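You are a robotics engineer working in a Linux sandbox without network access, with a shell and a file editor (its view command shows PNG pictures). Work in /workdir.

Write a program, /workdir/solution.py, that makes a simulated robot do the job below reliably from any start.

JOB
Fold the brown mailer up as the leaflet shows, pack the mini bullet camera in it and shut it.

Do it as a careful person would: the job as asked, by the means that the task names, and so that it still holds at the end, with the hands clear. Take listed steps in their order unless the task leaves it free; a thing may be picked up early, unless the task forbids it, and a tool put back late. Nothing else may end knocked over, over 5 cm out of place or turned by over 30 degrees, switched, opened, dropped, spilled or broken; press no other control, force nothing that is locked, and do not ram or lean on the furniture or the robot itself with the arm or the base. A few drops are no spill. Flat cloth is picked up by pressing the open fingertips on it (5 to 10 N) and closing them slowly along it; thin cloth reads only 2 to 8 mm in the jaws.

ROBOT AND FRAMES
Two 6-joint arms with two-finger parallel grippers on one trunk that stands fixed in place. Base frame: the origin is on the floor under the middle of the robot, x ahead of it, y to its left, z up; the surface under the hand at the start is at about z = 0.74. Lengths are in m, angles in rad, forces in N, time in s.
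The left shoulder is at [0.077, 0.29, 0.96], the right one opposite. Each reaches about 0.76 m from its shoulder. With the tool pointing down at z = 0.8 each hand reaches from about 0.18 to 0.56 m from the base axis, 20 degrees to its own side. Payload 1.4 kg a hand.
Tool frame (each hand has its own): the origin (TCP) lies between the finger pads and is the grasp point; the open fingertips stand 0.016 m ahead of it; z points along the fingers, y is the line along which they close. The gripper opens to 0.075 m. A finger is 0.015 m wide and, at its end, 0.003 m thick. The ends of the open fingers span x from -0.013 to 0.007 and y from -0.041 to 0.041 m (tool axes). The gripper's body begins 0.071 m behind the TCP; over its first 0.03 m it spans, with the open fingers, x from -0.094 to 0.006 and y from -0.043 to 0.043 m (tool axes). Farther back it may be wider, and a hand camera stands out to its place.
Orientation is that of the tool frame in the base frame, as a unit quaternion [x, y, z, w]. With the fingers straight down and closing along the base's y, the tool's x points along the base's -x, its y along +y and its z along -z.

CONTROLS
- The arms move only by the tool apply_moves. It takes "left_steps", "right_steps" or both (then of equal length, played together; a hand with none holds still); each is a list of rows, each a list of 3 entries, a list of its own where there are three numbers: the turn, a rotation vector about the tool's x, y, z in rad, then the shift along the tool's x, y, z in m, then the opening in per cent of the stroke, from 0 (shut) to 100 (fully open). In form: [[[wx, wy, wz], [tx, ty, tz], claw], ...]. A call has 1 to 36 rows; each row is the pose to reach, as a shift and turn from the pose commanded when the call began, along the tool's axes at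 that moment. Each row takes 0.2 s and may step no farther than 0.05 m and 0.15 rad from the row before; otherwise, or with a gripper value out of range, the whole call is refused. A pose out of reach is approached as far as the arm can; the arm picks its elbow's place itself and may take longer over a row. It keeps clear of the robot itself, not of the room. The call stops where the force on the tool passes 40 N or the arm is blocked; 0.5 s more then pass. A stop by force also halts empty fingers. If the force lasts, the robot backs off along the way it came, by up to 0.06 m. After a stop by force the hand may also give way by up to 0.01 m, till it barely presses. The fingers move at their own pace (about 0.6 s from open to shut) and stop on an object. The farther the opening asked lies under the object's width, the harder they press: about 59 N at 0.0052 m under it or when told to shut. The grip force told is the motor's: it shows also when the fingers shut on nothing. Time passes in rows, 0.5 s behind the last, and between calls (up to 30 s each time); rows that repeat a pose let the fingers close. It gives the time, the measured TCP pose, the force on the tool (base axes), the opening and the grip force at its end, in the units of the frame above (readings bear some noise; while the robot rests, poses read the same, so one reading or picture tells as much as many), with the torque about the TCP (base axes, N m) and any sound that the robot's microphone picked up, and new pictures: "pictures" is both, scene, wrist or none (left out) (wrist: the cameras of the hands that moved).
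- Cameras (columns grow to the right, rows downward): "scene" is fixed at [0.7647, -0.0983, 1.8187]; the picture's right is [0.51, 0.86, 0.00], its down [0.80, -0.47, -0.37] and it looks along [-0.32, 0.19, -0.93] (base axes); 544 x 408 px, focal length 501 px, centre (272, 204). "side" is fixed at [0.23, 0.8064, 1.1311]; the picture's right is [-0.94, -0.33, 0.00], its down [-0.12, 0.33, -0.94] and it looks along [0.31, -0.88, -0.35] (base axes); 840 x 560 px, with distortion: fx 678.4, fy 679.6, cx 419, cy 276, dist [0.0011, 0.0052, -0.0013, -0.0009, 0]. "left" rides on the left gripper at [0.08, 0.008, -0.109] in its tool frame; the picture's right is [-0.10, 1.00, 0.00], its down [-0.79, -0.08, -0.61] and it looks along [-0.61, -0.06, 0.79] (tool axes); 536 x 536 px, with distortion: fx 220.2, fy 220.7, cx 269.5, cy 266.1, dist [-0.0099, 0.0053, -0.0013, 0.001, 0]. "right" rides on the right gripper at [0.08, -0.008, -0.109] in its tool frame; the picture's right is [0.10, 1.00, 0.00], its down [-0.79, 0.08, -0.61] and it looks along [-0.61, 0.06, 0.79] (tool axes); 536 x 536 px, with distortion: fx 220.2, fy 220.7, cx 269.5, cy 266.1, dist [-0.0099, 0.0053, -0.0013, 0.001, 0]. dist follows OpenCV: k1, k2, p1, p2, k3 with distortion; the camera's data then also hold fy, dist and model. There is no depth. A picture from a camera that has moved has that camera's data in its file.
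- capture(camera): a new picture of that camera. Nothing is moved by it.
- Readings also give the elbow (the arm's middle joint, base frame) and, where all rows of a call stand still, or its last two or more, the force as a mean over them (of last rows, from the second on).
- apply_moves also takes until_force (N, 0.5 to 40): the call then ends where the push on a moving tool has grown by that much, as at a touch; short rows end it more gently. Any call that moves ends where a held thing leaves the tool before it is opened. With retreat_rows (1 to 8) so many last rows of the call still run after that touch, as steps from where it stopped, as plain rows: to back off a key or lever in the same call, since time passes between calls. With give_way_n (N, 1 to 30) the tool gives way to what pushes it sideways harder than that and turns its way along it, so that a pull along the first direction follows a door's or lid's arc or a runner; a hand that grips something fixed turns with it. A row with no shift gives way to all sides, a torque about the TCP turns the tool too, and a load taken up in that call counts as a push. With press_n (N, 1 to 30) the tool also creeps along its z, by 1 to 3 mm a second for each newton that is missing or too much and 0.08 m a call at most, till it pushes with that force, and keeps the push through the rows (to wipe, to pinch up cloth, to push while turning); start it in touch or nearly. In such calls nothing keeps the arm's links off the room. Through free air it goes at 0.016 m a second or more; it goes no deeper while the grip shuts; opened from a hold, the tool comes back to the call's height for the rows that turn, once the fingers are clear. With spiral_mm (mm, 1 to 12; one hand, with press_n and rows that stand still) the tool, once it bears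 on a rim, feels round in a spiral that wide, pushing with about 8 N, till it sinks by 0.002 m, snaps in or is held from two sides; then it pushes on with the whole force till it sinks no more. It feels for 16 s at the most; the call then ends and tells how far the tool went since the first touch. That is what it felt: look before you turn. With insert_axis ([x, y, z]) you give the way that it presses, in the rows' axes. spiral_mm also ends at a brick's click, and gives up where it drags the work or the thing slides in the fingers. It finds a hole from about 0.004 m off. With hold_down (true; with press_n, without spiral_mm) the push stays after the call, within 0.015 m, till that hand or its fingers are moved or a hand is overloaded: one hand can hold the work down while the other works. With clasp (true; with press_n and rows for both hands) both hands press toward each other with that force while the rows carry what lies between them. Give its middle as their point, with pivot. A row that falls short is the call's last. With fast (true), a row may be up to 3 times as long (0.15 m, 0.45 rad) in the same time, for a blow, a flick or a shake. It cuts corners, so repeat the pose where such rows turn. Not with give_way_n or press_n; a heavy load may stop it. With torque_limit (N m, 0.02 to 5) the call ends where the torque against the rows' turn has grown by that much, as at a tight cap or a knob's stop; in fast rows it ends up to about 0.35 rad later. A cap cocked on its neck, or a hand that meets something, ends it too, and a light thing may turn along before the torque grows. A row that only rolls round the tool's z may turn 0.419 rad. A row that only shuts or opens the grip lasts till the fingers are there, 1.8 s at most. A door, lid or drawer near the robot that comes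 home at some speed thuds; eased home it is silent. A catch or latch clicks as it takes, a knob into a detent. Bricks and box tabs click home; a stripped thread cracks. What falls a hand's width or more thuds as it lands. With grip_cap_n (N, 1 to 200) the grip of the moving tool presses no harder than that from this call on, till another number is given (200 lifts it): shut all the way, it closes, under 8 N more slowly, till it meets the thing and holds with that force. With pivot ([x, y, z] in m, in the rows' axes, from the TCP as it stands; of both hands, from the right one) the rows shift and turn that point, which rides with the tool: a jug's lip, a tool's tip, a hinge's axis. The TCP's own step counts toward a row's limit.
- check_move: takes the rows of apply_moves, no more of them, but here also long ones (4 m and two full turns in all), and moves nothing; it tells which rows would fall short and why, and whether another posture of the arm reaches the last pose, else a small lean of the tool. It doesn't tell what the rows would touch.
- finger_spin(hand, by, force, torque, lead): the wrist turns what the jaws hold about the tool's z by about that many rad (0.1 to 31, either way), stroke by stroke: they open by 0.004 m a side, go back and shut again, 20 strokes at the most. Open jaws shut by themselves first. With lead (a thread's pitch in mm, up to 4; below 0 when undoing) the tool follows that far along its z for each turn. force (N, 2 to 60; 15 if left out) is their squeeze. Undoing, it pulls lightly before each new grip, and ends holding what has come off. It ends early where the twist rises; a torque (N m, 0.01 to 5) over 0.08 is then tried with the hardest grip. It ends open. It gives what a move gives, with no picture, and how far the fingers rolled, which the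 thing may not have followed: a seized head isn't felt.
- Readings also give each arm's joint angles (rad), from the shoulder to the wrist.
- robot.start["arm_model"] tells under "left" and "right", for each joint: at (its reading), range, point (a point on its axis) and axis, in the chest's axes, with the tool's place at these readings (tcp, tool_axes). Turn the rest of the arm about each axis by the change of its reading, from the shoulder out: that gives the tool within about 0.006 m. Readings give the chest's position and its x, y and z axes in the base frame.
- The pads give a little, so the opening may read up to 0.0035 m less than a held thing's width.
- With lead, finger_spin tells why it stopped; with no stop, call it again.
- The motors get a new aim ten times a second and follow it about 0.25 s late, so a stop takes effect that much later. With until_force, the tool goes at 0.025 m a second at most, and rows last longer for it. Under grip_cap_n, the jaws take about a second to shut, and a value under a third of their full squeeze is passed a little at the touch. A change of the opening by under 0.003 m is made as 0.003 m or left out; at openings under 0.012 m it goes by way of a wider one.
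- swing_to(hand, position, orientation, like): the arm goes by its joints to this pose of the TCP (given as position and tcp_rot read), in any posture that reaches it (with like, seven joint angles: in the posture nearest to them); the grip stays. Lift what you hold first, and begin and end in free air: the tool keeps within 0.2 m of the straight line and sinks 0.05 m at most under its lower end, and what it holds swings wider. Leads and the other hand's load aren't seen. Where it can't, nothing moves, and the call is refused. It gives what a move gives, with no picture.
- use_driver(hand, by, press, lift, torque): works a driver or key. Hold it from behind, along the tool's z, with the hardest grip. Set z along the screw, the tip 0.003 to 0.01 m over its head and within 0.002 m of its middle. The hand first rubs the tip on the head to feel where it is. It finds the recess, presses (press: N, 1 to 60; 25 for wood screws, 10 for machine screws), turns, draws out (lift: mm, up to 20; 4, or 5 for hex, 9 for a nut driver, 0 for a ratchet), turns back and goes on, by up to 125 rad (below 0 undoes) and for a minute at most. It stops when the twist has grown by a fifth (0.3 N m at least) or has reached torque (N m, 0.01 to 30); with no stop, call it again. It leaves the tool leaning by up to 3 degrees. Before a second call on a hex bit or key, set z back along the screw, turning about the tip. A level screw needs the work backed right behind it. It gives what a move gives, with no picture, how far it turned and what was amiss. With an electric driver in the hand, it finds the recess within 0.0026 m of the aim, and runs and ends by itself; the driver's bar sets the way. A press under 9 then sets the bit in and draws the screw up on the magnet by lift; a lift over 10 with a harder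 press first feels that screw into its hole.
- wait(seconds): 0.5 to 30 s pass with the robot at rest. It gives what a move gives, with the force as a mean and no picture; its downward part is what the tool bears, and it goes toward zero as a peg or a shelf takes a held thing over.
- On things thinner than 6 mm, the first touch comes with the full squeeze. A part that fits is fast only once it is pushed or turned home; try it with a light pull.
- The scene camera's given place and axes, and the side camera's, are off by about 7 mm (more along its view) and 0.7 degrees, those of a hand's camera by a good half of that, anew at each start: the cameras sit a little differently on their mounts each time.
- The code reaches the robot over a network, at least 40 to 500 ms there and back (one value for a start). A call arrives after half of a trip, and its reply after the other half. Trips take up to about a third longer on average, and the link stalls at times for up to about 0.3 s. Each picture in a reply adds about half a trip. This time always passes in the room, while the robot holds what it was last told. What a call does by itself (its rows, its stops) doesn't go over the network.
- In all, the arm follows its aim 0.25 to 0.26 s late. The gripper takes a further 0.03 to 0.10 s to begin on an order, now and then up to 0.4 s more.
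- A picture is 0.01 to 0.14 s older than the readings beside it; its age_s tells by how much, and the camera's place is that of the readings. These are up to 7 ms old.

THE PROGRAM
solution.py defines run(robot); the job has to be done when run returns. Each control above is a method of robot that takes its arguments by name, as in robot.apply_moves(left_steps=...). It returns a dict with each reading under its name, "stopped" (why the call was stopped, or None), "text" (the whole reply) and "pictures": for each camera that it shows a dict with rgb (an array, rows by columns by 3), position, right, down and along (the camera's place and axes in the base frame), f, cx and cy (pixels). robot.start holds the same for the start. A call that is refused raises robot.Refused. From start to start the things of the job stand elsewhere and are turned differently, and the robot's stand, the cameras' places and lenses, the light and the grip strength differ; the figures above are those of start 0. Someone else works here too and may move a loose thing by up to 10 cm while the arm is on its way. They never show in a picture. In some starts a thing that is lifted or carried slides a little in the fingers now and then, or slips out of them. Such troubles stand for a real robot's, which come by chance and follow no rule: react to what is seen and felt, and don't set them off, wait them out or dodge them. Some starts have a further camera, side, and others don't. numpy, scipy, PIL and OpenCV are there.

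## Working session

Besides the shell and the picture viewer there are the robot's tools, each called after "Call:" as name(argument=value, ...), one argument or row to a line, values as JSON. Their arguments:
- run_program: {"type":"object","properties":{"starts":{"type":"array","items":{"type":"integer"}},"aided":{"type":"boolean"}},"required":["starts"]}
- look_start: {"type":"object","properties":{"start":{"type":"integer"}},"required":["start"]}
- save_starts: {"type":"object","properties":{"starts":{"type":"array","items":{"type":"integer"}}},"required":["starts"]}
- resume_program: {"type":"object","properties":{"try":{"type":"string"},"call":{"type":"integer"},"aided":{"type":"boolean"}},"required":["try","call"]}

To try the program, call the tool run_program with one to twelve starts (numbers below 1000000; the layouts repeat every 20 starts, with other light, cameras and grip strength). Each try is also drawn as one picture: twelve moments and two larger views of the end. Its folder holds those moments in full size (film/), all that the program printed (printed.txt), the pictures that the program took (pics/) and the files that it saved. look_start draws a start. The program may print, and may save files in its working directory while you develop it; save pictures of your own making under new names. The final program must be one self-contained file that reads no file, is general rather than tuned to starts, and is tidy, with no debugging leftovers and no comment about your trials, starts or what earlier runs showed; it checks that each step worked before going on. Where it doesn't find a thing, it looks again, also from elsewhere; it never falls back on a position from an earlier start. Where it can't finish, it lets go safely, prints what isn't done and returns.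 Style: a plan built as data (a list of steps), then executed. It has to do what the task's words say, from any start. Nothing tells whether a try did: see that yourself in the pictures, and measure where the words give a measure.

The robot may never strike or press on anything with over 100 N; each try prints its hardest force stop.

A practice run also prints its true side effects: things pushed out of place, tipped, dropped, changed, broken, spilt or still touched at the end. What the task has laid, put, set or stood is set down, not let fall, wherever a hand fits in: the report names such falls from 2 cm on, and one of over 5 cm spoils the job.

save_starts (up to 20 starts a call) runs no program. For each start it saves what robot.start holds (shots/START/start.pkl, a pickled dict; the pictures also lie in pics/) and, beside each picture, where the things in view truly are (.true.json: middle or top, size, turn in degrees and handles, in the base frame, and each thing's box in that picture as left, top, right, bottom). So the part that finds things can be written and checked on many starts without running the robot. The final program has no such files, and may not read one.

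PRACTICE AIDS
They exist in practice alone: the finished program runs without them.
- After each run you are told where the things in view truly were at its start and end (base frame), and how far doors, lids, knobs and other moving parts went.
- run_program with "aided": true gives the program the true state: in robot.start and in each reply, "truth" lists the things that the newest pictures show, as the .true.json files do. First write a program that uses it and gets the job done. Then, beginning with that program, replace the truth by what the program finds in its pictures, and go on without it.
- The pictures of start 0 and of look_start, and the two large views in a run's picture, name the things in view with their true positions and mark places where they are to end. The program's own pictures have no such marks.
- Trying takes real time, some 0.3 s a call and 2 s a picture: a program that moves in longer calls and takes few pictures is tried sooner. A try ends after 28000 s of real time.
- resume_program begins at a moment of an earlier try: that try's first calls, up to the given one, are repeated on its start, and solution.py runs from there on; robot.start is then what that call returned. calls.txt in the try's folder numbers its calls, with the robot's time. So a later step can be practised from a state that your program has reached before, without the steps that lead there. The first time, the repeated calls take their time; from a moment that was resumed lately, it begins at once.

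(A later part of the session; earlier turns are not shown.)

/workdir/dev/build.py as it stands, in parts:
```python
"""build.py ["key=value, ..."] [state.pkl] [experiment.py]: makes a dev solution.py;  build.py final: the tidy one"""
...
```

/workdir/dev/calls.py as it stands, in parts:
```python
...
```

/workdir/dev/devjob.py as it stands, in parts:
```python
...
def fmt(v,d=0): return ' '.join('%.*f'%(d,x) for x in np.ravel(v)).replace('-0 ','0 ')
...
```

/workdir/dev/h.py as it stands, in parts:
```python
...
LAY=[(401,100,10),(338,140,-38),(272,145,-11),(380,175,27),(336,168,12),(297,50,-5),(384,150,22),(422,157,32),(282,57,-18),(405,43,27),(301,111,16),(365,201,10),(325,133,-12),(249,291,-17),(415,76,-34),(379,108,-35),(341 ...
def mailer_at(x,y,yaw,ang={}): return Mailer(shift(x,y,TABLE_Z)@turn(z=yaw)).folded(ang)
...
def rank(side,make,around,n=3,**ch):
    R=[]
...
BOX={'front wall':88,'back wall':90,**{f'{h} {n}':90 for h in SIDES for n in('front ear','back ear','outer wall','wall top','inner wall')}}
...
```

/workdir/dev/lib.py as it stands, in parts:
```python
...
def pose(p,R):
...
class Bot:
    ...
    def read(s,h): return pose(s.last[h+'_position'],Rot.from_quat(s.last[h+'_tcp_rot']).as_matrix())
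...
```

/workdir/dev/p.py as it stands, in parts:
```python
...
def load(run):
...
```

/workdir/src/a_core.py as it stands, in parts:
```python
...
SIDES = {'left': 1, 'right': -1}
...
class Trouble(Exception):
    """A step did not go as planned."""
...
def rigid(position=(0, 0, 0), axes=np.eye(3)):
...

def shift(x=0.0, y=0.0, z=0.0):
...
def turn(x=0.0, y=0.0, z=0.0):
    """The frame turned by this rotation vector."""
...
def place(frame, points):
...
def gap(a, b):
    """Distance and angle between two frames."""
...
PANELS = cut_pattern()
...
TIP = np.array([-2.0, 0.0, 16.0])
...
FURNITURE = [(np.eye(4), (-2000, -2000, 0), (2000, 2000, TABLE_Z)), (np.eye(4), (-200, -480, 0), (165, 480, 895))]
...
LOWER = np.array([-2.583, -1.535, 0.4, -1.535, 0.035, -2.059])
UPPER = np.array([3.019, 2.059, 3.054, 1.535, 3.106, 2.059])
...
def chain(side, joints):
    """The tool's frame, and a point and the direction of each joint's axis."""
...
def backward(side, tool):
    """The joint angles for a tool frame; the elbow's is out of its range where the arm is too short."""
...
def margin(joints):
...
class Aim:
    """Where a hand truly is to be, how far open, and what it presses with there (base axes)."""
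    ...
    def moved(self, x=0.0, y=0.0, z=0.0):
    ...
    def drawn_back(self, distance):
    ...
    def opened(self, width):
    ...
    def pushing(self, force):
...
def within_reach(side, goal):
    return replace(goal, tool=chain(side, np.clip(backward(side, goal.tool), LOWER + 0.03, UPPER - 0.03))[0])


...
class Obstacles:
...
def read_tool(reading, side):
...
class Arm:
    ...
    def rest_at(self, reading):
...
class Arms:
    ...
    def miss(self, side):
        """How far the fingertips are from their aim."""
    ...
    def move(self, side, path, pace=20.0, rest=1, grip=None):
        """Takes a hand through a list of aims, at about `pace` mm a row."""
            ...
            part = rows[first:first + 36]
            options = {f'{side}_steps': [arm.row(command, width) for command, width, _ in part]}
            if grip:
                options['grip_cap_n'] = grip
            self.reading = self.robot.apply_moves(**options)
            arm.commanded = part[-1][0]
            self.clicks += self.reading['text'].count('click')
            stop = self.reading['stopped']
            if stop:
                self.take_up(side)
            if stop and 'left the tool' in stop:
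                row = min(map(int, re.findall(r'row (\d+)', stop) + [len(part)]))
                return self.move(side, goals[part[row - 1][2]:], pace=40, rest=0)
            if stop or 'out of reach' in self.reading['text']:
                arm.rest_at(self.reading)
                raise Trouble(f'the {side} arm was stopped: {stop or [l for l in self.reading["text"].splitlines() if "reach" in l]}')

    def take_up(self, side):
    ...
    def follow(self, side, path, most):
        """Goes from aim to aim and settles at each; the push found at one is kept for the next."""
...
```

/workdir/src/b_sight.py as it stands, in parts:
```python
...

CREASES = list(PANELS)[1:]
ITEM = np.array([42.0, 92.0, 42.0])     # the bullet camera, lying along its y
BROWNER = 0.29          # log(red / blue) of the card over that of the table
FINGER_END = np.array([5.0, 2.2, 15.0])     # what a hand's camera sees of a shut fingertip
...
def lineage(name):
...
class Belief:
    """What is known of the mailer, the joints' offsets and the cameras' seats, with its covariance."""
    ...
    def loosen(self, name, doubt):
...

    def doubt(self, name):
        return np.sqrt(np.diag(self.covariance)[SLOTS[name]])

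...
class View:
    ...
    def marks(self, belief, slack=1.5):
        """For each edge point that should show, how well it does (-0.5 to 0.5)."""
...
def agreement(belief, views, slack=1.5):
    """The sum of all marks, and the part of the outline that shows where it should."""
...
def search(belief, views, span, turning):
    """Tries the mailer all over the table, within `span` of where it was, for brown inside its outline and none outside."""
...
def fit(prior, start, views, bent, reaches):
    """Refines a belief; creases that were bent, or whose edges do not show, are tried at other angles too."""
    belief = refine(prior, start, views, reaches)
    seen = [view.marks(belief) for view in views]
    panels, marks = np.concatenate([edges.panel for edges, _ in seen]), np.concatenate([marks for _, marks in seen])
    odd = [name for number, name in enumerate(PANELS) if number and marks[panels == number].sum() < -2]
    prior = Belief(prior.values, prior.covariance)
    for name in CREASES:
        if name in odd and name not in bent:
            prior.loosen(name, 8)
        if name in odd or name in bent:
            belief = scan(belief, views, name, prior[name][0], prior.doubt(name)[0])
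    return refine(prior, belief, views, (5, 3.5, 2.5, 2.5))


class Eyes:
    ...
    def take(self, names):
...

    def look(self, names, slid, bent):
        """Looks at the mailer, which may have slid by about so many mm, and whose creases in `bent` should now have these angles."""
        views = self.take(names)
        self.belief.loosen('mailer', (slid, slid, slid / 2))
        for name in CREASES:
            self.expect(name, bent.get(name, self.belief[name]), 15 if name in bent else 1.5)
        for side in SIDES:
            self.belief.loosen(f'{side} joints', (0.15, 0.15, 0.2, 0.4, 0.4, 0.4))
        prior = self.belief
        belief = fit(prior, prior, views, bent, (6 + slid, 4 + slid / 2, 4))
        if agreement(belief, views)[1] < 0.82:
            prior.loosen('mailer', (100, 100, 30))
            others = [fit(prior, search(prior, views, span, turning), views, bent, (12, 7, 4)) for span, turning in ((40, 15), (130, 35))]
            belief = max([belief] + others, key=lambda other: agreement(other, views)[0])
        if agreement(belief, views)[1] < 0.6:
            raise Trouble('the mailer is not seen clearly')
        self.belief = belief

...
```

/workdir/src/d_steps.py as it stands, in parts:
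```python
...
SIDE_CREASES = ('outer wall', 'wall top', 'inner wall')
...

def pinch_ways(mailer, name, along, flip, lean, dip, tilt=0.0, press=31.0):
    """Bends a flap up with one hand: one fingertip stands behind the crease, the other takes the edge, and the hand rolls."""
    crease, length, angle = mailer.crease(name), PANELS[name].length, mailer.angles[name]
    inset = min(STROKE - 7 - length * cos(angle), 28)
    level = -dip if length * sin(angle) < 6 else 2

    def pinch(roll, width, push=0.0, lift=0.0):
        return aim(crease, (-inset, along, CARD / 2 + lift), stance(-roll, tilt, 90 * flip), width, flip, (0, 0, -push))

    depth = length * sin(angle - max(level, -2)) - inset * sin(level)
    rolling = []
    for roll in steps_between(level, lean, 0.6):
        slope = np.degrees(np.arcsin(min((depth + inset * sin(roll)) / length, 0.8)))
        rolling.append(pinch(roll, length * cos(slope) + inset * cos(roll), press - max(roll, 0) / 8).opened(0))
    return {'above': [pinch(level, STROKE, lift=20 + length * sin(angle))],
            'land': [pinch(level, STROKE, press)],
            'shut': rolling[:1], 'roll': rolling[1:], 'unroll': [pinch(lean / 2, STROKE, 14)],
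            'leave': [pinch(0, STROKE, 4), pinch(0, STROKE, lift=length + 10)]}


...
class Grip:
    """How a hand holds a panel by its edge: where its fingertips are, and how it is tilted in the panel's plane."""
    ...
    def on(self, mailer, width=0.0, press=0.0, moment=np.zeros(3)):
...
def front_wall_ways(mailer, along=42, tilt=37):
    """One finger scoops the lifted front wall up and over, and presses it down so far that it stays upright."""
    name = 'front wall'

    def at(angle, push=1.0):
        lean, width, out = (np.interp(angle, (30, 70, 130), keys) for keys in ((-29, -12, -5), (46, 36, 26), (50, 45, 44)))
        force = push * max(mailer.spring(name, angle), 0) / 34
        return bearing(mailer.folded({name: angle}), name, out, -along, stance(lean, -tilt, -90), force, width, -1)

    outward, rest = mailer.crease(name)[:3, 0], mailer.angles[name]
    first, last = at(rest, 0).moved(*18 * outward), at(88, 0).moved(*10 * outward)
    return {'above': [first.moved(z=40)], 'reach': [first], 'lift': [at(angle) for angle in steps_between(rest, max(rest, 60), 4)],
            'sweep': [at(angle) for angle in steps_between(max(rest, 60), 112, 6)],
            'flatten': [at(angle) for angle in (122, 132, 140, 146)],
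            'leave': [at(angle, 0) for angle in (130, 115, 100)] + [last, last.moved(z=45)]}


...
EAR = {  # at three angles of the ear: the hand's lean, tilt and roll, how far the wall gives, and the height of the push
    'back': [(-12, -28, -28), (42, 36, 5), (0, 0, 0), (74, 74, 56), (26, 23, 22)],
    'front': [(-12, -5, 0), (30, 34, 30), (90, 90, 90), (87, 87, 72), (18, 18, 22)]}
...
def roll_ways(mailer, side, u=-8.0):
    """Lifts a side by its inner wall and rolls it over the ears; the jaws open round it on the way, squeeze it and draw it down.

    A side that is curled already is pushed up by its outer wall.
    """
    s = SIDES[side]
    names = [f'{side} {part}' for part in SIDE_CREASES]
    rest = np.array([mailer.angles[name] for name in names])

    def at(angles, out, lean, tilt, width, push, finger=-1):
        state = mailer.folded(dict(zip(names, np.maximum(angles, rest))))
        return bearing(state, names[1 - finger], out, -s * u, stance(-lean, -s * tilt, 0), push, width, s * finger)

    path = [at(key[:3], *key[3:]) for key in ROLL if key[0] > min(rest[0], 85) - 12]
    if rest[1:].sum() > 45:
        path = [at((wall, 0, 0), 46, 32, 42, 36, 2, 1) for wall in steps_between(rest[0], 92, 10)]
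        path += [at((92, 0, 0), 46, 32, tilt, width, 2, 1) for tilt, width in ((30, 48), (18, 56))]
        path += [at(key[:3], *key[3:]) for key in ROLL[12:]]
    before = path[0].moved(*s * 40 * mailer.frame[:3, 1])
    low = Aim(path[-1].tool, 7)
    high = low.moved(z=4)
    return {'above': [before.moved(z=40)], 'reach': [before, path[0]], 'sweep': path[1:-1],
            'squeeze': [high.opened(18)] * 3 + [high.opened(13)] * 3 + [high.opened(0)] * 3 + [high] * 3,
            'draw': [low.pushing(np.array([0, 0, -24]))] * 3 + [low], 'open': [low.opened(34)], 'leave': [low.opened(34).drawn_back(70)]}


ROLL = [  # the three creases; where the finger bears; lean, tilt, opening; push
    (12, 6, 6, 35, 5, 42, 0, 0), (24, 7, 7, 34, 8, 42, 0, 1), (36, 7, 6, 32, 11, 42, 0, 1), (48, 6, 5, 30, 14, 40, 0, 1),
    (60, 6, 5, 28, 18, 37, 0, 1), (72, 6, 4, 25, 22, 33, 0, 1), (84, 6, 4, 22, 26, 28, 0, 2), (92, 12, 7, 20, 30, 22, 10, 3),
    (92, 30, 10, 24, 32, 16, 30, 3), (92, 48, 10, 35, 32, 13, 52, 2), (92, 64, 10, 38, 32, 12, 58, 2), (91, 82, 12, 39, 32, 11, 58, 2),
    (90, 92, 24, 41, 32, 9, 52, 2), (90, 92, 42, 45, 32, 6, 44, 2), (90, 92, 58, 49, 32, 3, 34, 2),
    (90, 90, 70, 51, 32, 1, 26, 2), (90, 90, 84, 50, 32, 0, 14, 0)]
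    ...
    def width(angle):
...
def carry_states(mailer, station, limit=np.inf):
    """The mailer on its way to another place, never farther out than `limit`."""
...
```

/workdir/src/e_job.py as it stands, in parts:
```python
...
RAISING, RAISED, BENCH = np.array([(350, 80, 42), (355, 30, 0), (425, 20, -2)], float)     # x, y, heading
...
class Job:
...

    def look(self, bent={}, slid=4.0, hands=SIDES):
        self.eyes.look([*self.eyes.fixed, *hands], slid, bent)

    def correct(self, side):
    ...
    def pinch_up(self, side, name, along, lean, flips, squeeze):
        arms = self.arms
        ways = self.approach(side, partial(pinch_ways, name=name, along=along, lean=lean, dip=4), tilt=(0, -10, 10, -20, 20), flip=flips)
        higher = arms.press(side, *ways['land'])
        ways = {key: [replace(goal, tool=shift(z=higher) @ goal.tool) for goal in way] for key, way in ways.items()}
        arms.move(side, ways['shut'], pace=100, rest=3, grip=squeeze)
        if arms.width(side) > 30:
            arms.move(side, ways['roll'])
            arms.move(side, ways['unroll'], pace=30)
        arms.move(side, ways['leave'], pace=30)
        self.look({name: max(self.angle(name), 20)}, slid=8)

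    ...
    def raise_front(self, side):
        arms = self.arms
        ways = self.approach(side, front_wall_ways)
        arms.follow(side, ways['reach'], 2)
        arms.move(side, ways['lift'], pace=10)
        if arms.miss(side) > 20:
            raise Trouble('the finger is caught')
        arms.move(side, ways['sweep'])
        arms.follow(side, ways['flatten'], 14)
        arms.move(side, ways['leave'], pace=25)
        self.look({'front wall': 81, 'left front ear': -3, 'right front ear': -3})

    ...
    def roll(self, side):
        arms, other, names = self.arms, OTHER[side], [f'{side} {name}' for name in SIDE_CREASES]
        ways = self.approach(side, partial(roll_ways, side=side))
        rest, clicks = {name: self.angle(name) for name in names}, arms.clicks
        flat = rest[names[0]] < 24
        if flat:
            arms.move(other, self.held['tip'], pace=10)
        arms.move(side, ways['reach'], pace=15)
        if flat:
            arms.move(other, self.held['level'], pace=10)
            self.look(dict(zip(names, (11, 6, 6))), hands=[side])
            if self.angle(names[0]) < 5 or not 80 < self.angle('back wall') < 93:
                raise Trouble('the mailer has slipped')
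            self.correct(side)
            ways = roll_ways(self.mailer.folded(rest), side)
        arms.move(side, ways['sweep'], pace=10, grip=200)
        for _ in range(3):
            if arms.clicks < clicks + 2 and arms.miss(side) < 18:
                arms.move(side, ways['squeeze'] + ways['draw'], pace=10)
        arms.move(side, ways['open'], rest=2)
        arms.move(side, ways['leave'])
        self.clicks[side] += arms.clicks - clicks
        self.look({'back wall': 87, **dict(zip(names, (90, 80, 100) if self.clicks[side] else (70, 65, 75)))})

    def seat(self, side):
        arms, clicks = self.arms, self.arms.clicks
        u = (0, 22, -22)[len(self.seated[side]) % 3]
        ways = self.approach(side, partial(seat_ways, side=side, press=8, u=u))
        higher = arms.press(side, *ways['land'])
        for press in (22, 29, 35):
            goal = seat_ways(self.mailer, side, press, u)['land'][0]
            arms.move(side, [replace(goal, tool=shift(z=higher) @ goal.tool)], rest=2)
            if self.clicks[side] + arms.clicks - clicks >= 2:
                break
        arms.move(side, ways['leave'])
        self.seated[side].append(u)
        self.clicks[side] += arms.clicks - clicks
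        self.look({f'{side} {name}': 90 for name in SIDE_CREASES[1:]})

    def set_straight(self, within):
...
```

```bash
cd /workdir
python3 dev/calls.py 074s21 131 143 | cut -c1-130; echo; python3 dev/calls.py 074s27 116 124 | cut -c1-130;  python3 dev/calls.py 074s27 153 162 | cut -c1-130; echo; python3 dev/calls.py 074s29 30 39 | cut -c1-130; python3 dev/calls.py 074s29 48 58 | cut -c1-130
python3 - <<'E'
exec(open('/workdir/dev/p.py').read())
for r,n in (('074s27',158),('074s29',53),('074s21',138)):
    c=[c for c in load(r)['calls'] if c['n']==n][0]; print(len(c['a']['left_steps']), [l[:230] for l in c['o']['text'].split('\n') if 'stop' in l or 'back' in l])
E
```

```text
#132 l ap rows 1 tips -44.1 41.4 33.6 / -119.0 41.7 36.0 w74.9 g0 F -1 0 2 
#133 l ap rows 2 tips -43.5 39.7 11.6 / -118.3 40.0 14.0 w74.9 g0 F 1 -1 0 
#134 l ap rows 4 tips -43.3 40.4 1.8 / -118.2 40.7 4.2 w74.9 g0 F -2 0 6 
#135 l ap rows 9 tips -48.8 40.4 -4.6 / -123.6 40.7 -0.6 w74.9 g0 F 0 -1 27 
#136 l ap rows 4 tips -50.3 41.6 -7.9 / -118.6 41.9 -3.9 w68.4 g10 F -2 0 29 
#137 l ap rows 36 tips -47.7 40.2 -2.6 / -104.5 40.5 22.1 w61.9 g7 F -3 1 28 
#138 l ap rows 17 tips -54.4 40.5 4.7 / -99.8 38.8 34.4 w54.3 g0 F 1 -2 5 stopped in row 17 (left hand): the force on the tool pas
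#139 l ap rows 2 tips -45.2 38.5 2.9 / -106.8 36.0 42.4 w73.3 g0 F -4 2 5 
#140 l ap rows 5 tips -5.1 21.6 4.2 / -71.2 23.9 36.8 w73.7 g0 F -4 2 2 
#141 l ap rows 7 tips 63.2 -9.4 19.2 / -8.1 -3.9 37.0 w73.7 g0 F -6 2 -0 
#142 l ap rows 23 tips -75.4 321.7 149.7 / -69.0 248.3 151.6 w73.7 g0 F 3 1 1 
#143 l sw rows 0 tips -82.2 321.1 159.8 / -73.8 247.9 160.1 w73.7 g0 F 1 0 0 

#116 l ap rows 1 tips -45.3 41.1 24.9 / -120.0 41.1 20.2 w74.9 g0 F 0 1 0 
#117 l ap rows 1 tips -45.0 39.8 11.6 / -119.8 39.8 6.4 w74.9 g0 F 0 0 2 
#118 l ap rows 5 tips -44.9 39.2 2.8 / -119.4 39.3 -2.5 w74.7 g0 F 0 1 8 
#119 l ap rows 9 tips -52.0 41.4 -4.6 / -125.9 41.8 -5.9 w74.0 g0 F 7 0 27 
#120 l ap rows 4 tips -54.0 42.6 -7.6 / -119.2 43.1 -8.7 w65.2 g15 F 0 2 30 
#121 l ap rows 36 tips -52.9 44.9 3.9 / -109.7 44.7 22.6 w59.8 g0 F 1 0 1 stopped in row 36 (left hand): the force on the tool pas
#122 l ap rows 2 tips -44.0 41.6 1.3 / -114.9 41.4 24.0 w74.5 g0 F 1 0 2 
#123 l ap rows 4 tips -38.0 41.8 18.1 / -109.1 42.3 41.0 w74.7 g0 F -1 0 -2 
#124 l ap rows 4 tips -31.3 40.9 51.1 / -102.3 41.2 74.2 w74.7 g0 F 0 -1 -1 
#153 l ap rows 2 tips -42.9 40.4 12.1 / -118.0 40.5 14.9 w75.1 g0 F 0 -1 1 
#154 l ap rows 5 tips -43.1 40.4 0.6 / -117.9 40.4 3.4 w74.9 g0 F -1 -1 5 
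#155 l ap rows 9 tips -49.6 42.8 -7.2 / -124.3 43.2 -2.7 w74.9 g0 F 1 0 30 
#156 l ap rows 4 tips -49.9 43.1 -7.2 / -116.8 43.3 -3.3 w67.0 g8 F -3 0 30 
#157 l ap rows 36 tips -47.1 39.2 -1.5 / -103.3 39.5 23.1 w61.4 g9 F -3 -1 30 
#158 l ap rows 17 tips -64.0 47.7 6.5 / -108.1 46.1 37.4 w53.8 g0 F 0 -1 2 stopped in row 17 (left hand): the arm was blocked (han
#159 l ap rows 3 tips -35.1 32.0 2.9 / -98.4 32.2 41.2 w74.0 g0 F -3 2 4 
#160 l ap rows 5 tips 4.5 13.3 3.6 / -62.8 17.0 34.1 w74.0 g0 F -3 3 3 
#161 l ap rows 5 tips 34.6 0.3 1.7 / -34.7 3.5 26.3 w73.6 g0 F -4 1 8 
#162 l ap rows 14 tips -61.9 326.7 144.4 / -59.3 252.8 147.3 w74.0 g0 F 3 0 0 

#30 l ap rows 2 tips 77.3 146.3 5.4 / 77.2 71.6 10.5 w74.9 g0 F -2 1 1 
#31 l ap rows 5 tips 78.2 145.9 2.6 / 77.9 71.1 7.9 w74.9 g0 F -1 2 11 
#32 l ap rows 9 tips 71.6 154.5 -3.2 / 69.2 80.6 -2.9 w73.9 g0 F 1 -7 25 
#33 l ap rows 4 tips 70.4 151.6 -3.8 / 68.7 84.0 -3.7 w67.7 g6 F -1 0 30 
#34 l ap rows 36 tips 70.3 138.6 20.2 / 69.0 77.4 -0.3 w64.6 g6 F 0 2 27 
#35 l ap rows 36 tips 72.5 123.3 36.0 / 71.0 88.2 4.3 w47.3 g5 F 1 5 25 
#36 l ap rows 6 tips 70.7 109.4 16.9 / 70.6 106.9 14.3 w3.6 g0 F 2 -3 0 stopped in row 6 (left hand): the held thing left the tool
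#37 l ap rows 7 tips 69.6 83.8 4.2 / 69.6 83.8 4.2 w0.0 g5 F 2 0 17 
#38 l ap rows 4 tips 70.2 153.8 36.0 / 70.3 86.3 5.2 w74.2 g0 F 1 0 17 
#39 l ap rows 6 tips 76.1 138.6 53.4 / 78.0 63.9 57.8 w74.9 g0 F 0 0 -0 
#49 l ap rows 1 tips 76.5 143.8 32.3 / 76.6 68.9 29.7 w74.9 g0 F 0 1 0 
#50 l ap rows 2 tips 75.8 145.0 13.9 / 75.7 70.2 11.3 w74.9 g0 F -1 0 1 
#51 l ap rows 5 tips 76.4 145.7 7.3 / 76.2 70.8 4.5 w74.9 g0 F -3 3 6 
#52 l ap rows 9 tips 69.9 153.8 0.3 / 69.4 79.0 -4.3 w74.9 g0 F 1 0 25 
#53 l ap rows 4 tips 77.7 133.3 6.2 / 77.7 72.8 4.7 w60.5 g0 F 1 1 1 stopped in row 4 (left hand): the arm was blocked (hand on so
#54 l ap rows 2 tips 77.6 145.3 7.6 / 77.6 70.4 4.8 w74.9 g0 F 0 2 3 
#55 l ap rows 4 tips 64.8 149.7 24.2 / 64.3 75.0 19.4 w74.9 g0 F 1 0 -1 
#56 l ap rows 4 tips 56.9 148.9 56.7 / 56.4 74.2 51.6 w74.9 g0 F 0 0 -2 
#57 l ap rows 9 tips 84.5 311.2 161.4 / 51.7 243.9 159.6 w74.9 g0 F 0 0 -0 
#58 l sw rows 0 tips 88.1 307.9 167.3 / 55.2 240.6 167.3 w74.9 g0 F 1 -1 -0 
17 ['stops so far: 2, the hardest at 40 N', 'stopped in row 17 (left hand): the arm was blocked (hand on something outside); the commanded pose is now the measured one']
4 ['stops so far: 1', 'stopped in row 4 (left hand): the arm was blocked (hand on something outside); the commanded pose is now the measured one']
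17 ['stops so far: 1, the hardest at 43 N', 'stopped in row 17 (left hand): the force on the tool passed its limit at 43 N (the readings are from after the stop); the commanded pose is now the measured one']
```

```bash
cd /workdir && cat > dev/blk.py <<'E'
exec(open('/workdir/dev/p.py').read())
import re
R=[]
for d in sorted(glob.glob('/workdir/runs/0[67]*')):
    try: L=pickle.load(open(d+'/log.pkl','rb'))
    except Exception: continue
    C=L['calls']
    if not C or C[0]['n']!=1: continue
    cmd={}; prev=None
    for c in C:
        o=c['o']
        if c['k']=='swing_to': cmd[c['a']['hand']]=rigid(np.array(c['a']['position'])*1e3,Rotation.from_quat(c['a']['orientation']).as_matrix())
        if c['k']=='apply_moves':
            h='left' if 'left_steps' in c['a'] else 'right'; rows=c['a'][h+'_steps']; st=o['stopped']
            if h in cmd:
                r=rows[int(re.search(r'row (\d+)',st)[1])-1] if st else rows[-1]
                new=cmd[h]@rigid(np.array(r[1])*1e3,turn(*np.degrees(r[0]))[:3,:3])
                m=read_tool(prev if st else o,h); dd,da=gap(new,m); dq=backward(h,new)-backward(h,m)
                if (st and 'left the' not in st) or (dd>78 and not st): R.append((bool(st),round(dd),round(da),d[-11:],c['n'],len(rows),fmt(dq,2),(st or '')[15:70]))
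                cmd[h]=new
            if st: cmd={h:read_tool(o,h) for h in SIDES}
        if 'left_position' in o: prev=o
for r in sorted(R,key=lambda r:-r[1]):
    if r[0]: print(*r[1:])
print()
for r in [r for r in sorted(R,key=lambda r:-r[1]) if not r[0]][:12]: print(*r[1:])
E
python3 dev/blk.py
```

```text
120 27 /061_start5 207 3 0.00 -0.02 -0.05 -0.37 -0.04 -0.07 3 (right hand): the force on the tool passed its limit 
118 22 074_start29 53 4 0.01 0.17 0.06 0.15 0.01 -0.01 4 (left hand): the arm was blocked (hand on something o
97 8 062_start13 137 17 -0.03 0.35 -0.34 -0.01 -0.10 -0.12 17 (left hand): the arm was blocked (hand on something 
97 7 074_start27 158 17 -0.05 0.36 -0.35 0.00 -0.07 -0.14 17 (left hand): the arm was blocked (hand on something 
93 8 074_start21 138 17 -0.05 0.34 -0.32 -0.01 -0.08 -0.14 17 (left hand): the force on the tool passed its limit 
92 11 /062_start1 122 27 -0.06 0.44 -0.51 0.17 -0.13 -0.16 26 (left hand): the force on the tool passed its limit 
92 17 062_start13 102 4 -0.00 0.15 0.06 0.05 -0.15 0.01 4 (left hand): the arm was blocked (hand on something o
89 17 /066_start2 103 4 0.00 0.15 0.06 0.04 -0.16 0.02 4 (left hand): the arm was blocked (hand on something o
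54 22 074_start27 121 36 -0.11 0.36 -0.41 0.33 -0.26 -0.16 36 (left hand): the force on the tool passed its limit 
46 4 /062_start0 169 7 -0.04 0.28 -0.05 -0.28 -0.00 -0.03 6 (left hand): the force on the tool passed its limit a
24 9 061_start14 89 11 -0.07 -0.13 0.24 -0.22 -0.10 -0.08 2 (left hand): the force on the tool passed its limit a
3 1 074_start23 407 2 -0.00 0.00 0.01 -0.02 0.02 -0.01 1 (right hand): the force on the tool passed its limit 

154 27 /062_start0 170 8 -0.01 0.16 0.09 0.21 0.09 0.00 
152 28 /066_start2 138 8 -0.00 0.14 0.09 0.24 0.09 0.00 
151 26 /066_start3 154 8 0.00 0.16 0.09 0.18 0.13 0.00 
150 26 074_start21 156 8 -0.00 0.15 0.09 0.20 0.12 0.00 
147 26 074_start23 140 8 -0.00 0.14 0.09 0.20 0.13 0.00 
146 26 062_start14 144 8 -0.00 0.14 0.08 0.21 0.12 0.01 
142 26 /062_start0 160 8 -0.00 0.14 0.09 0.20 0.11 0.01 
142 26 /062_start0 188 8 -0.00 0.14 0.09 0.22 0.10 0.01 
131 19 061_start14 60 32 0.01 0.15 0.07 -0.02 -0.28 0.06 
129 18 061_start14 41 36 0.01 0.16 0.06 0.01 -0.25 0.08 
129 18 061_start14 42 6 0.02 0.15 0.07 -0.01 -0.27 0.07 
129 18 062_start14 39 6 0.01 0.14 0.08 -0.02 -0.27 0.08 
```

```bash
cd /workdir && python3 - <<'E'
import re
def sub(f,a,b):
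    s=open(f).read(); assert s.count(a)==1,(f,a,s.count(a)); open(f,'w').write(s.replace(a,b))
A,B,Dd,E='src/a_core.py','src/b_sight.py','src/d_steps.py','src/e_job.py'
sub(A,'''    return replace(goal, tool=chain(side, np.clip(backward(side, goal.tool), LOWER + 0.03, UPPER - 0.03))[0])
''','''    """The aim, with the hand turned about its fingertips as far as the joints need."""
    tool = goal.tool
    for _ in range(12):
        tool = chain(side, np.clip(backward(side, tool), LOWER + 0.03, UPPER - 0.03))[0]
        tool = shift(*place(goal.tool, TIP) - place(tool, TIP)) @ tool
    return replace(goal, tool=tool)
''')
sub(A,'''            if stop or 'out of reach' in self.reading['text']:
                arm.rest_at(self.reading)
                raise Trouble(f'the {side} arm was stopped: {stop or [l for l in self.reading["text"].splitlines() if "reach" in l]}')
''','''            if stop:
                raise Trouble(f'the {side} arm was {stop}')
            if any(float(metres) > 0.02 for metres in re.findall(r'short by (\\d+\\.\\d+) m', self.reading['text'])):
                raise Trouble(f'the {side} arm fell short')
''')
sub(B,'''    odd = [name for number, name in enumerate(PANELS) if number and marks[panels == number].sum() < -2]
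    prior = Belief(prior.values, prior.covariance)
    for name in CREASES:
''','''    odd = sum((lineage(name) for number, name in enumerate(PANELS) if marks[panels == number].sum() < -2), [])
    prior = Belief(prior.values, prior.covariance)
    for name in WIDE:
''')
sub(B,'''CREASES = list(PANELS)[1:]
''','''CREASES = list(PANELS)[1:]
WIDE = [name for name in CREASES if PANELS[name].length > 10]       # the panels whose angle can be seen
''')
s=open(B).read(); i=s.index('    def look(self, names, slid, bent):'); j=s.index('        if agreement(belief, views)[1] < 0.6:')
s=s[:i]+'''    def look(self, names, slid, outcomes):
        """Looks at the mailer, which may have slid by about so many mm; each outcome tells what angles its bent creases may have."""
        views = self.take(names)
        self.belief.loosen('mailer', (slid, slid, slid / 2))
        for side in SIDES:
            self.belief.loosen(f'{side} joints', (0.15, 0.15, 0.2, 0.4, 0.4, 0.4))

        def best(fits):
            return max(fits, key=lambda fitted: agreement(fitted[0], views)[0])

        priors = [(self.belief.bending(bent), bent) for bent in outcomes]
        belief, prior, bent = best([(fit(prior, prior, views, bent, (6 + slid, 4 + slid / 2, 4)), prior, bent) for prior, bent in priors])
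        self.belief = prior
        if agreement(belief, views)[1] < 0.82:
            prior.loosen('mailer', (100, 100, 30))
            belief, = best([(belief,)] + [(fit(prior, search(prior, views, span, turning), views, bent, (12, 7, 4)),)
                                          for span, turning in ((40, 15), (130, 35))])
'''+s[j:]
open(B,'w').write(s)
sub(B,'''    def doubt(self, name):
''','''    def bending(self, bent):
        """The belief after these creases were bent to about these angles, and the others shaken."""
        other = Belief(self.values, self.covariance)
        for name in CREASES:
            other[name][:] = bent.get(name, self[name])
            other.loosen(name, 15 if name in bent and name in WIDE else 1.5)
        return other

    def doubt(self, name):
''')
sub(E,'''    def look(self, bent={}, slid=4.0, hands=SIDES):
        self.eyes.look([*self.eyes.fixed, *hands], slid, bent)
''','''    def look(self, *outcomes, slid=4.0, hands=SIDES):
        self.eyes.look([*self.eyes.fixed, *hands], slid, outcomes or [{}])
''')
sub(E,'''        arms.move(side, ways['shut'], pace=100, rest=3, grip=squeeze)
        if arms.width(side) > 30:
            arms.move(side, ways['roll'])
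            arms.move(side, ways['unroll'], pace=30)
''','''        with suppress(Trouble):     # a finger that slips off the edge may stop the arm
            arms.move(side, ways['shut'], pace=100, rest=3, grip=squeeze)
            if arms.width(side) > 30:
                arms.move(side, ways['roll'])
                arms.move(side, ways['unroll'], pace=30)
''')
sub(E,'''partial(pinch_ways, name=name, along=along, lean=lean, dip=4), tilt=(0, -10, 10, -20, 20), flip=flips)''',
'''partial(pinch_ways, name=name, along=along), lean=(lean, lean - 6, lean - 12), tilt=(0, -10, 10, -20, 20), flip=flips)''')
sub(Dd,'lean, dip, tilt=0.0, press=31.0','lean, tilt, dip=4.0, press=31.0')
sub(Dd,"for angle in (122, 132, 140, 146)]","for angle in (122, 132, 140, 146, 152)]")
sub(E,"arms.follow(side, ways['flatten'], 14)","arms.follow(side, ways['flatten'], 19)")
sub(E,"self.look({'front wall': 81, 'left front ear': -3, 'right front ear': -3})","self.look({'front wall': 86, 'left front ear': -10, 'right front ear': -10})")
sub(Dd,'''    (92, 30, 10, 24, 32, 16, 30, 3), (92, 48, 10, 35, 32, 13, 52, 2), (92, 64, 10, 38, 32, 12, 58, 2), (91, 82, 12, 39, 32, 11, 58, 2),
    (90, 92, 24, 41, 32, 9, 52, 2), (90, 92, 42,''','''    (92, 30, 10, 20, 32, 16, 30, 3), (92, 48, 10, 20, 32, 13, 44, 3), (92, 64, 10, 20, 32, 12, 50, 4), (91, 82, 12, 21, 32, 11, 54, 4),
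    (91, 96, 14, 23, 32, 10, 54, 5), (90, 94, 30, 34, 32, 8, 50, 2), (90, 92, 42,''')
sub(Dd,"for key in ROLL[12:]]","for key in ROLL[11:]]")
sub(Dd,'''    low = Aim(path[-1].tool, 7)
    high = low.moved(z=4)
''','''    low = Aim(path[-1].tool, 7).moved(z=2)
''')
sub(Dd,'''            'squeeze': [high.opened(18)] * 3 + [high.opened(13)] * 3 + [high.opened(0)] * 3 + [high] * 3,
            'draw': [low.pushing(np.array([0, 0, -24]))] * 3 + [low], 'open\'''','''            'squeeze': [low.opened(width) for width in (18, 13, 7) for _ in range(3)],
            'draw': [low.pushing(np.array([0, 0, -14]))] * 3 + [low] * 2, 'open\'''')
sub(E,'''        for _ in range(3):
            if arms.clicks < clicks + 2 and arms.miss(side) < 18:
                arms.move(side, ways['squeeze'] + ways['draw'], pace=10)
''','''        if arms.miss(side) < 18:
            arms.move(side, ways['squeeze'], pace=10)
            arms.move(side, ways['draw'], pace=10)
''')
sub(E,'''        self.look({'back wall': 87, **dict(zip(names, (90, 80, 100) if self.clicks[side] else (70, 65, 75)))})
''','''        self.look(*(dict(zip(names, angles)) for angles in ((90, 78, 102), (55, 47, 67))))
''')
sub(E,'''        self.look({f'{side} {name}': 90 for name in SIDE_CREASES[1:]})
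''','''        self.look(*({f'{side} {name}': angle for name, angle in zip(SIDE_CREASES, angles)} for angles in ((90, 84, 96), (55, 47, 67))))
''')
E
python3 - <<'E'
exec(open('/workdir/dev/h.py').read())
m=mailer_at(420,20,-3); w=pinch_ways(m,'front wall',-40,1,38,0)
g=Aim(w['roll'][-1].tool,70)
for d in (0,20,45):
    a=g.drawn_back(d).moved(z=d/3); b=within_reach('left',a); print(d,margin(backward('left',a.tool)).round(2),margin(backward('left',b.tool)).round(3),fmt(gap(a.tool,b.tool)))
for x,y,yaw in ((415,23,24),(450,0,30),(480,100,30),(250,290,-17)):
    m=mailer_at(x,y,yaw); print(x,y,rank('left',partial(pinch_ways,m,name='left back ear',along=6),Obstacles(FURNITURE),lean=(42,36,30),tilt=(0,-10,10,-20,20,30,-30),flip=(-1,1)))
E
python3 dev/build.py "oracle=True,last=13,peek=(6,12,13),split=3" runs/074_start23/state_6_131.pkl
```

```text
0 -0.29 0.385 5 18
20 -0.44 0.213 4 16
45 -0.5 0.165 5 19
415 23 [(3.2, 0.5, 48, (36, -30, -1)), (3.2, 0.48, 72, (30, -20, -1)), (3.2, 0.63, 48, (30, -30, -1))]
450 0 [(2.5, 0.37, 48, (30, -30, -1)), (0.7, 0.11, 72, (30, -20, -1)), (0.0, 0.01, 23, (42, -30, 1))]
480 100 [(3.2, 0.51, 48, (36, -30, -1)), (3.2, 0.64, 48, (30, -30, -1)), (2.9, 0.44, 72, (30, -20, -1))]
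250 290 [(4.0, 0.6, 62, (30, 10, -1)), (3.9, 0.79, 59, (30, 0, -1)), (3.8, 0.6, 57, (36, 10, -1))]
resume at call 131
```

```bash
cd /workdir && python3 - <<'E'
exec(open('/workdir/dev/h.py').read())
for x,y,yaw in ((425,20,-2),(412,24,-7),(440,10,-8),(455,0,-9)):
    m=mailer_at(x,y,yaw,{'back wall':62}); 
    for lean in (39,33,27): print(x,y,lean,rank('left',partial(pinch_ways,m,name='front wall',along=-40,lean=lean),Obstacles(FURNITURE),tilt=(0,-10,10,-20,20,30,-30),flip=(1,)))
print([ (i,rank('left',partial(pinch_ways,mailer_at(*l),name='left back ear',along=6,lean=42),Obstacles(FURNITURE),1,tilt=(0,-10,10,-20,20),flip=(-1,1))[0][0]) for i,l in enumerate(LAY)])
E
```

```text
425 20 39 [(3.0, 0.45, 48, (30, 1)), (2.3, 0.34, 64, (20, 1)), (1.3, 0.2, 67, (10, 1))]
425 20 33 [(3.2, 0.49, 70, (20, 1)), (3.2, 0.59, 48, (30, 1)), (2.5, 0.38, 73, (10, 1))]
425 20 27 [(4.0, 0.61, 72, (20, 1)), (3.4, 0.51, 78, (10, 1)), (3.2, 0.7, 48, (30, 1))]
412 24 39 [(2.8, 0.43, 48, (30, 1)), (2.3, 0.34, 64, (20, 1)), (1.6, 0.24, 67, (10, 1))]
412 24 33 [(3.2, 0.48, 70, (20, 1)), (3.2, 0.56, 48, (30, 1)), (2.7, 0.4, 73, (10, 1))]
412 24 27 [(4.0, 0.6, 72, (20, 1)), (3.5, 0.53, 78, (10, 1)), (3.2, 0.67, 48, (30, 1))]
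440 10 39 [(1.6, 0.23, 48, (30, 1)), (0.4, 0.06, 64, (20, 1)), (-0.8, -0.12, 67, (0, 1))]
440 10 33 [(2.7, 0.41, 48, (30, 1)), (2.1, 0.31, 70, (20, 1)), (1.2, 0.19, 73, (10, 1))]
440 10 27 [(3.2, 0.54, 48, (30, 1)), (3.1, 0.46, 72, (20, 1)), (2.5, 0.38, 78, (10, 1))]
455 0 39 [(-0.7, -0.11, 48, (30, 1)), (-0.8, -0.12, 67, (0, 1)), (-0.8, -0.12, 67, (10, 1))]
455 0 33 [(1.9, 0.29, 48, (30, 1)), (1.0, 0.15, 70, (20, 1)), (-0.7, -0.11, 73, (10, 1))]
455 0 27 [(3.0, 0.46, 48, (30, 1)), (2.4, 0.36, 72, (20, 1)), (1.7, 0.25, 78, (10, 1))]
[(0, 3.9), (1, 4.1), (2, 4.1), (3, 4.1), (4, 4.1), (5, 4.1), (6, 3.9), (7, 3.7), (8, 4.1), (9, 1.7), (10, 4.1), (11, 4.1), (12, 4.1), (13, 3.4), (14, 3.9), (15, 4.1), (16, 4.1), (17, 3.8), (18, 4.0), (19, 4.1)]
```

Call:
resume_program(
  try="074_start23",
  call=131,
  aided=true,
)

```text
start 23: the program ran to its end; ended at 600 s after 310 calls; force stops 0; side effects: none; picture: runs/077_start23/film.png
truly, at the start (base frame, m): brown mailer middle [0.38, 0.175, 0.741], turned -62.0 degrees; mini bullet camera middle [0.518, -0.121, 0.761], turned 93.0 degrees; brown mailer inside top [0.383, 0.177, 0.743], turned -62.0 degrees; brown mailer left outer wall middle [0.323, 0.284, 0.741], turned to -0.0 degrees (shut 90.0, open 0.0); brown mailer left front ear middle [0.255, 0.238, 0.741], turned to -0.0 degrees (shut 90.0, open 0.0); brown mailer left wall top middle [0.308, 0.312, 0.741], turned to 0.0 degrees (shut 90.0, open 0.0); brown mailer front wall middle [0.306, 0.137, 0.741], turned to 0.0 degrees (shut 90.0, open 0.0); brown mailer left back ear middle [0.4, 0.313, 0.741], turned to 0.0 degrees (shut 90.0, open 0.0); brown mailer left inner wall middle [0.294, 0.34, 0.741], turned to 0.0 degrees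 (shut 90.0, open 0.0); brown mailer back wall middle [0.454, 0.213, 0.741], turned to -0.0 degrees (shut 90.0, open 0.0); brown mailer left lid wing middle [0.478, 0.343, 0.741], turned to 0.0 degrees (shut 90.0, open 0.0); brown mailer right front ear middle [0.36, 0.036, 0.741], turned to -0.0 degrees (shut 90.0, open 0.0); brown mailer right outer wall middle [0.436, 0.066, 0.741], turned to -0.0 degrees (shut 90.0, open 0.0); brown mailer lid middle [0.526, 0.251, 0.741], turned to -0.0 degrees (shut 90.0, open 0.0); brown mailer right back ear middle [0.505, 0.112, 0.741], turned to 0.0 degrees (shut 90.0, open 0.0); brown mailer right wall top middle [0.451, 0.038, 0.741], turned to 0.0 degrees (shut 90.0, open 0.0)
truly, at the end (base frame, m): brown mailer middle [0.413, 0.018, 0.741], turned -95.0 degrees; mini bullet camera middle [0.424, -0.405, 0.761], turned 1.0 degrees; brown mailer inside top [0.417, 0.018, 0.743], turned -95.0 degrees; brown mailer right inner wall middle [0.395, -0.167, 0.743], turned to -0.0 degrees (shut 90.0, open 0.0); brown mailer left lid wing middle [0.482, 0.115, 0.852], turned to -1.5 degrees (shut 90.0, open 0.0); brown mailer right lid wing middle [0.462, -0.09, 0.852], turned to 0.1 degrees (shut 90.0, open 0.0); brown mailer left wall top middle [0.421, 0.108, 0.8], turned to 86.2 degrees (shut 90.0, open 0.0); brown mailer right wall top middle [0.398, -0.136, 0.742], turned to 0.0 degrees (shut 90.0, open 0.0); brown mailer left outer wall middle [0.421, 0.111, 0.771], turned to 89.5 degrees (shut 90.0, open 0.0); brown mailer left inner wall middle [0.421, 0.104, 0.771], turned to 93.1 degrees (shut 90.0, open 0.0); brown mailer left back ear middle [0.452, 0.105, 0.77], turned to 89.4 degrees (shut 90.0, open 0.0);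 brown mailer right outer wall middle [0.401, -0.104, 0.742], turned to 0.6 degrees (shut 90.0, open 0.0); brown mailer right front ear middle [0.373, -0.07, 0.77], turned to 85.9 degrees (shut 90.0, open 0.0); brown mailer right back ear middle [0.435, -0.075, 0.77], turned to 87.3 degrees (shut 90.0, open 0.0); brown mailer tuck flap middle [0.477, 0.012, 0.929], turned to 0.0 degrees (shut 90.0, open 0.0); brown mailer front wall middle [0.358, 0.023, 0.77], turned to 87.9 degrees (shut 90.0, open 0.0)
truly, parts that move: brown mailer left outer wall turns from 90 (shut) to 0 (open) degrees: -0 at the start, -2 to 90.5 on the way, 89.5 at the end; brown mailer left front ear turns from 90 (shut) to 0 (open) degrees: -0 at the start, -22.2 to 154.1 on the way, 89.4 at the end; brown mailer left wall top turns from 90 (shut) to 0 (open) degrees: 0 at the start, -0.1 to 94.9 on the way, 86.2 at the end; brown mailer front wall turns from 90 (shut) to 0 (open) degrees: 0 at the start, 0 to 144.6 on the way, 87.9 at the end; brown mailer left back ear turns from 90 (shut) to 0 (open) degrees: 0 at the start, 0 to 154 on the way, 89.4 at the end; brown mailer left inner wall turns from 90 (shut) to 0 (open) degrees: 0 at the start, -0.1 to 102.8 on the way, 93.1 at the end; brown mailer back wall turns from 90 (shut) to 0 (open) degrees: -0 at the start, -0 to 128.9 on the way, 87.5 at the end; brown mailer left lid wing turns from 90 (shut) to 0 (open) degrees: 0 at the start, -15 to 0.1 on the way, -1.5 at the end
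left []
```

```bash
cd /workdir && awk '/^S6/,/^S7/' runs/077*/dev.txt | tail -22 | cut -c1-130; python3 dev/brief.py 077 7 11;  awk '/^S12/,0' runs/077*/dev.txt | tail -36 | cut -c1-150
```

```text
    #177 l tip -58 40 49 err 7 -2 6 F -6 1 -0 w39 g2 | fw=62 @411 22 -7
    #179 l tip -53 40 51 err 9 -2 7 F -6 2 1 w39 g2 | fw=67 @411 22 -7
    #181 l tip -46 40 52 err 8 -2 5 F -7 0 -2 w36 g2 | fw=77 @411 22 -7
    #183 l tip -35 41 52 err 6 -1 3 F -7 0 -1 w34 g2 | fw=91 @411 22 -7
    #185 l tip -23 41 49 err 7 -1 2 F -4 -1 1 w30 g2 | fw=110 @411 22 -7
    #187 l tip -18 41 47 err 8 -1 1 F -6 0 2 w30 g2 | fw=116 @411 22 -7
    #189 l tip -12 41 42 err 8 -1 -0 F -6 0 2 w26 g1 | fw=127 @411 22 -7
    #191 l tip -13 41 43 err 7 -1 1 F -2 -3 0 w26 g1 |  @411 22 -7
    #193 l tip -17 42 44 err 3 0 2 F -2 0 1 w26 g1 | fw=122 @411 22 -7
    #195 l tip -16 42 42 err -1 0 3 F -4 -1 3 w26 g1 | fw=123 @411 22 -7
    #197 l tip -14 43 40 err 1 1 2 F -3 0 4 w26 g0 | fw=126 @411 22 -7
    #199 l tip -10 43 35 err 0 1 0 F -3 0 5 w26 g0 | fw=134 @411 22 -7
    #201 l tip -10 43 34 err -3 1 3 F -4 0 6 w26 g1 |  @411 22 -7
    #203 l tip -10 43 32 err -3 1 1 F -2 1 8 w26 g0 | fw=137 lfe=-4 rfe=-4 @411 22 -7
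    #205 l tip -9 43 32 err -2 1 0 F -2 1 9 w26 g1 | fw=138 lfe=-7 rfe=-7 @411 22 -7
    #207 l tip -8 43 30 err -3 1 2 F -5 2 9 w26 g2 | fw=140 lfe=-12 rfe=-12 @411 22 -7
    #209 l tip -7 43 29 err -2 1 1 F -4 1 13 w26 g1 | fw=142 lfe=-16 rfe=-16 @411 22 -7
    #211 l tip -6 42 28 err -2 0 0 F -3 3 13 w26 g2 | fw=145 lfe=-22 rfe=-22 @411 22 -7
    #213 l tip -38 43 44 err -4 1 -4 F 2 0 -1 w32 g0 | fw=91 lfe=-8 rfe=-8 @411 22 -7
    #215 l tip -53 43 93 err -2 1 -1 F 1 -1 -2 w32 g0 | fw=85 @411 22 -7
  L3 #219 sslr q0.92 2s |  @411 22 -7 | d -1 -1 -1 rbe+12 
S7 #219 fold the left front ear in
== 077_start23
S7#219 [L4  @411 23 -7] [L7 fw=73 lfe=85 ERR lfe+4]
S8#248 [L9 bw=52 lbe=86]
S9#262 [L12  ERR lbe+3] [L13 fw=75 rfe=86 ERR lbe+4]
S10#294 [L14  ERR lbe+4] [L15 bw=54 rbe=89 ERR lbe+4]
S11#310 [L16  ERR lbe+3] [L17 fw=85]
  L19 #354 ssl q0.98 1s |  @414 22 -8 | d -3 -3 -0 rbe+5 
  L20 #360 ssl q0.98 0s |  @414 22 -8 | d -3 -3 -0 rbe+4 
    #362 l tip -7 235 55 err 1 0 -1 F 1 1 -2 w0 g0 |  @414 22 -8
    #364 r tip 26 -99 33 err -3 -1 -2 F 0 3 5 w2 g57 | row=8 @414 21 -8 z755
    #366 l tip -10 196 14 err -2 1 -2 F 2 1 -1 w0 g0 |  @414 21 -8 z755
    #368 r tip 21 -94 30 err -8 -2 -5 F -2 -1 16 w2 g57 | low=12 lwt=6 liw=6 row=1 @414 22 -8
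  L21 #371 ssl q0.98 1s |  @414 22 -8 | d -3 -4 -0 rbe+4 
    #373 l tip -8 156 73 err 0 1 -0 F 2 2 -2 w0 g0 | low=45 lwt=10 liw=9 @413 22 -7
    #375 l tip -7 97 91 err 1 -5 3 F 3 2 0 w0 g0 | lfe=89 lbe=89 low=86 lwt=6 liw=5 @413 22 -7
    #377 l tip -9 87 77 err -4 -6 2 F -2 2 4 w44 g0 | lfe=91 lbe=91 low=90 lwt=43 liw=13 rbe=86 @410 19 -5
    #379 l tip -11 94 49 err -5 5 -2 F 0 0 8 w54 g1 | lfe=89 lbe=89 low=85 lwt=84 liw=37 @410 19 -5
    #381 l tip -5 79 18 err 3 2 1 F -3 0 3 w34 g1 | low=89 lwt=95 liw=60 @411 19 -5
    #383 l tip -4 81 15 err 4 1 3 F -1 1 3 w26 g1 | liw=66 @411 19 -5
    #385 l tip -3 88 16 err 5 1 4 F 2 -1 0 w18 g0 | lwt=77 liw=102 @411 18 -5
    #387 l tip -4 88 16 err 4 1 4 F 1 -1 0 w13 g0 |  @411 18 -5
    #389 l tip -4 87 16 err 4 0 4 F 1 -1 0 w9 g36 |  @411 19 -5
    #391 l tip -7 88 13 err 1 1 1 F 2 -1 13 w9 g35 |  @411 19 -5
    #393 l tip -4 87 16 err 4 1 4 F 1 -1 -0 w9 g35 |  @411 19 -5
    #395 l tip -4 88 16 err 4 2 4 F 1 -1 0 w34 g0 |  @411 19 -5
    #397 l tip -44 88 71 err 1 2 -1 F 3 -1 -1 w34 g0 |  @411 19 -5
  L22 #401 sslr q0.97 2s |  @411 19 -5 | d -3 -5 -1 lfe-5 liw+8 
S13 #401 click the left tabs into their slots
    #407 r tip -8 -92 84 err 0 -2 0 F 2 1 -1 w30 g0 | bw=83 @411 19 -5
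  L23 #416 ssl q0.98 1s |  @411 19 -5 | d -2 -5 -1 lfe-6 
    #418 l tip -3 87 91 err -3 2 -2 F -3 2 -0 w0 g44 |  @411 19 -5
    #420 l tip -2 86 71 err -2 1 -1 F 0 1 2 w0 g44 |  @411 19 -5
    #422 l tip 1 85 61 err 1 0 4 F 0 0 3 w0 g44 | lwt=79 liw=100 @413 18 -5
   heard #423: heard: click, click
    #424 l tip 0 85 59 err 0 0 1 F 1 -2 11 w0 g43 | fw=88 bw=87 lwt=81 liw=99 @413 18 -5
    #426 l tip -5 87 54 err -5 2 -3 F 0 0 22 w0 g44 | lwt=86 liw=93 @413 18 -5
    #428 l tip -7 87 111 err 1 0 0 F 1 1 -2 w0 g44 |  @413 18 -5
  L24 #432 sslr q0.99 2s |  @413 18 -5 | d -3 -4 -1 lbe-5 lwt-3 
END []
    #434 l tip -9 87 111 err -1 0 -0 F -3 1 0 w20 g0 |  @413 18 -5
    #436 l tip -16 90 136 err 0 1 -1 F 0 -1 -2 w20 g0 |  @413 18 -5
    #438 l tip -26 92 168 err 0 1 -0 F 1 0 -1 w20 g0 |  @413 18 -5
```

```bash
cd /workdir
cat > /tmp/t.py <<'E'
exec(open('/workdir/dev/h.py').read())
def cw(mailer,side,panel,out,along,tilt,flip):
    s=SIDES[side]; grip=Grip(side,panel.replace('#',side),out,along*s,tilt*s,flip*s)
    states=carry_states(mailer,BENCH); reach,opened=grip.on(mailer,36),grip.on(states[-1],30)
    return {'above':[reach.drawn_back(60)],'reach':[reach],'carry':[grip.on(st,press=2) for st in states],'leave':[opened.drawn_back(60)]}
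ears={f'{h} {w} ear':85 for h in SIDES for w in('front','back')}
S={'a':({'back wall':62,'left back ear':22},'# back ear',28,0,(42,55,65,30),-1),
   'b':({'back wall':55,'front wall':80,**ears},'front wall',28,0,(10,-10,25,-25),1),
   'c':({**BOX},'# outer wall',25,18,(-43,-55,-30),-1)}
for k,(ang,panel,out,along,tilts,flip) in S.items():
    print(k)
    for x in (325,375,425,475,525):
        o=[]
        for y in (-80,-30,20,70,120):
            t=''
            for yaw in (-25,0,25):
                m=mailer_at(x,y,yaw,ang); r=''
                for side in SIDES:
                    R=rank(side,partial(cw,m,side,panel,out,along),Obstacles(FURNITURE),1,tilt=tilts,flip=(flip,-flip))[0]
                    if R[0]>0: r=side[0].upper() if R[3][1]==flip else side[0]; break
                t+=r or '-'
            o.append(t)
        print(x,*o)
E
python3 /tmp/t.py
```

```text
a
325 LLL LLL LLL LLL -LL
375 rLL -LL -LL -LL -LL
425 rLL -LL -LL -LL -LL
475 rLL -LL -LL -LL -LL
525 rLL -LL -LL --L --L
b
325 LLL LLL LLL LLL LLL
375 LLL LLL LLL LLL LLL
425 LLL LLL LLL LLL LLL
475 LLL LLL LLL LLL LLL
525 LLL LLL LLL LLL LLL
c
325 L-R L-R L-R L-R L-R
375 L-R L-R L-R L-R L-R
425 LLL LLL LLL LLL LLL
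475 LLL LLL LLL LLL LLL
525 LLL LLL LLL LLL LLL
```

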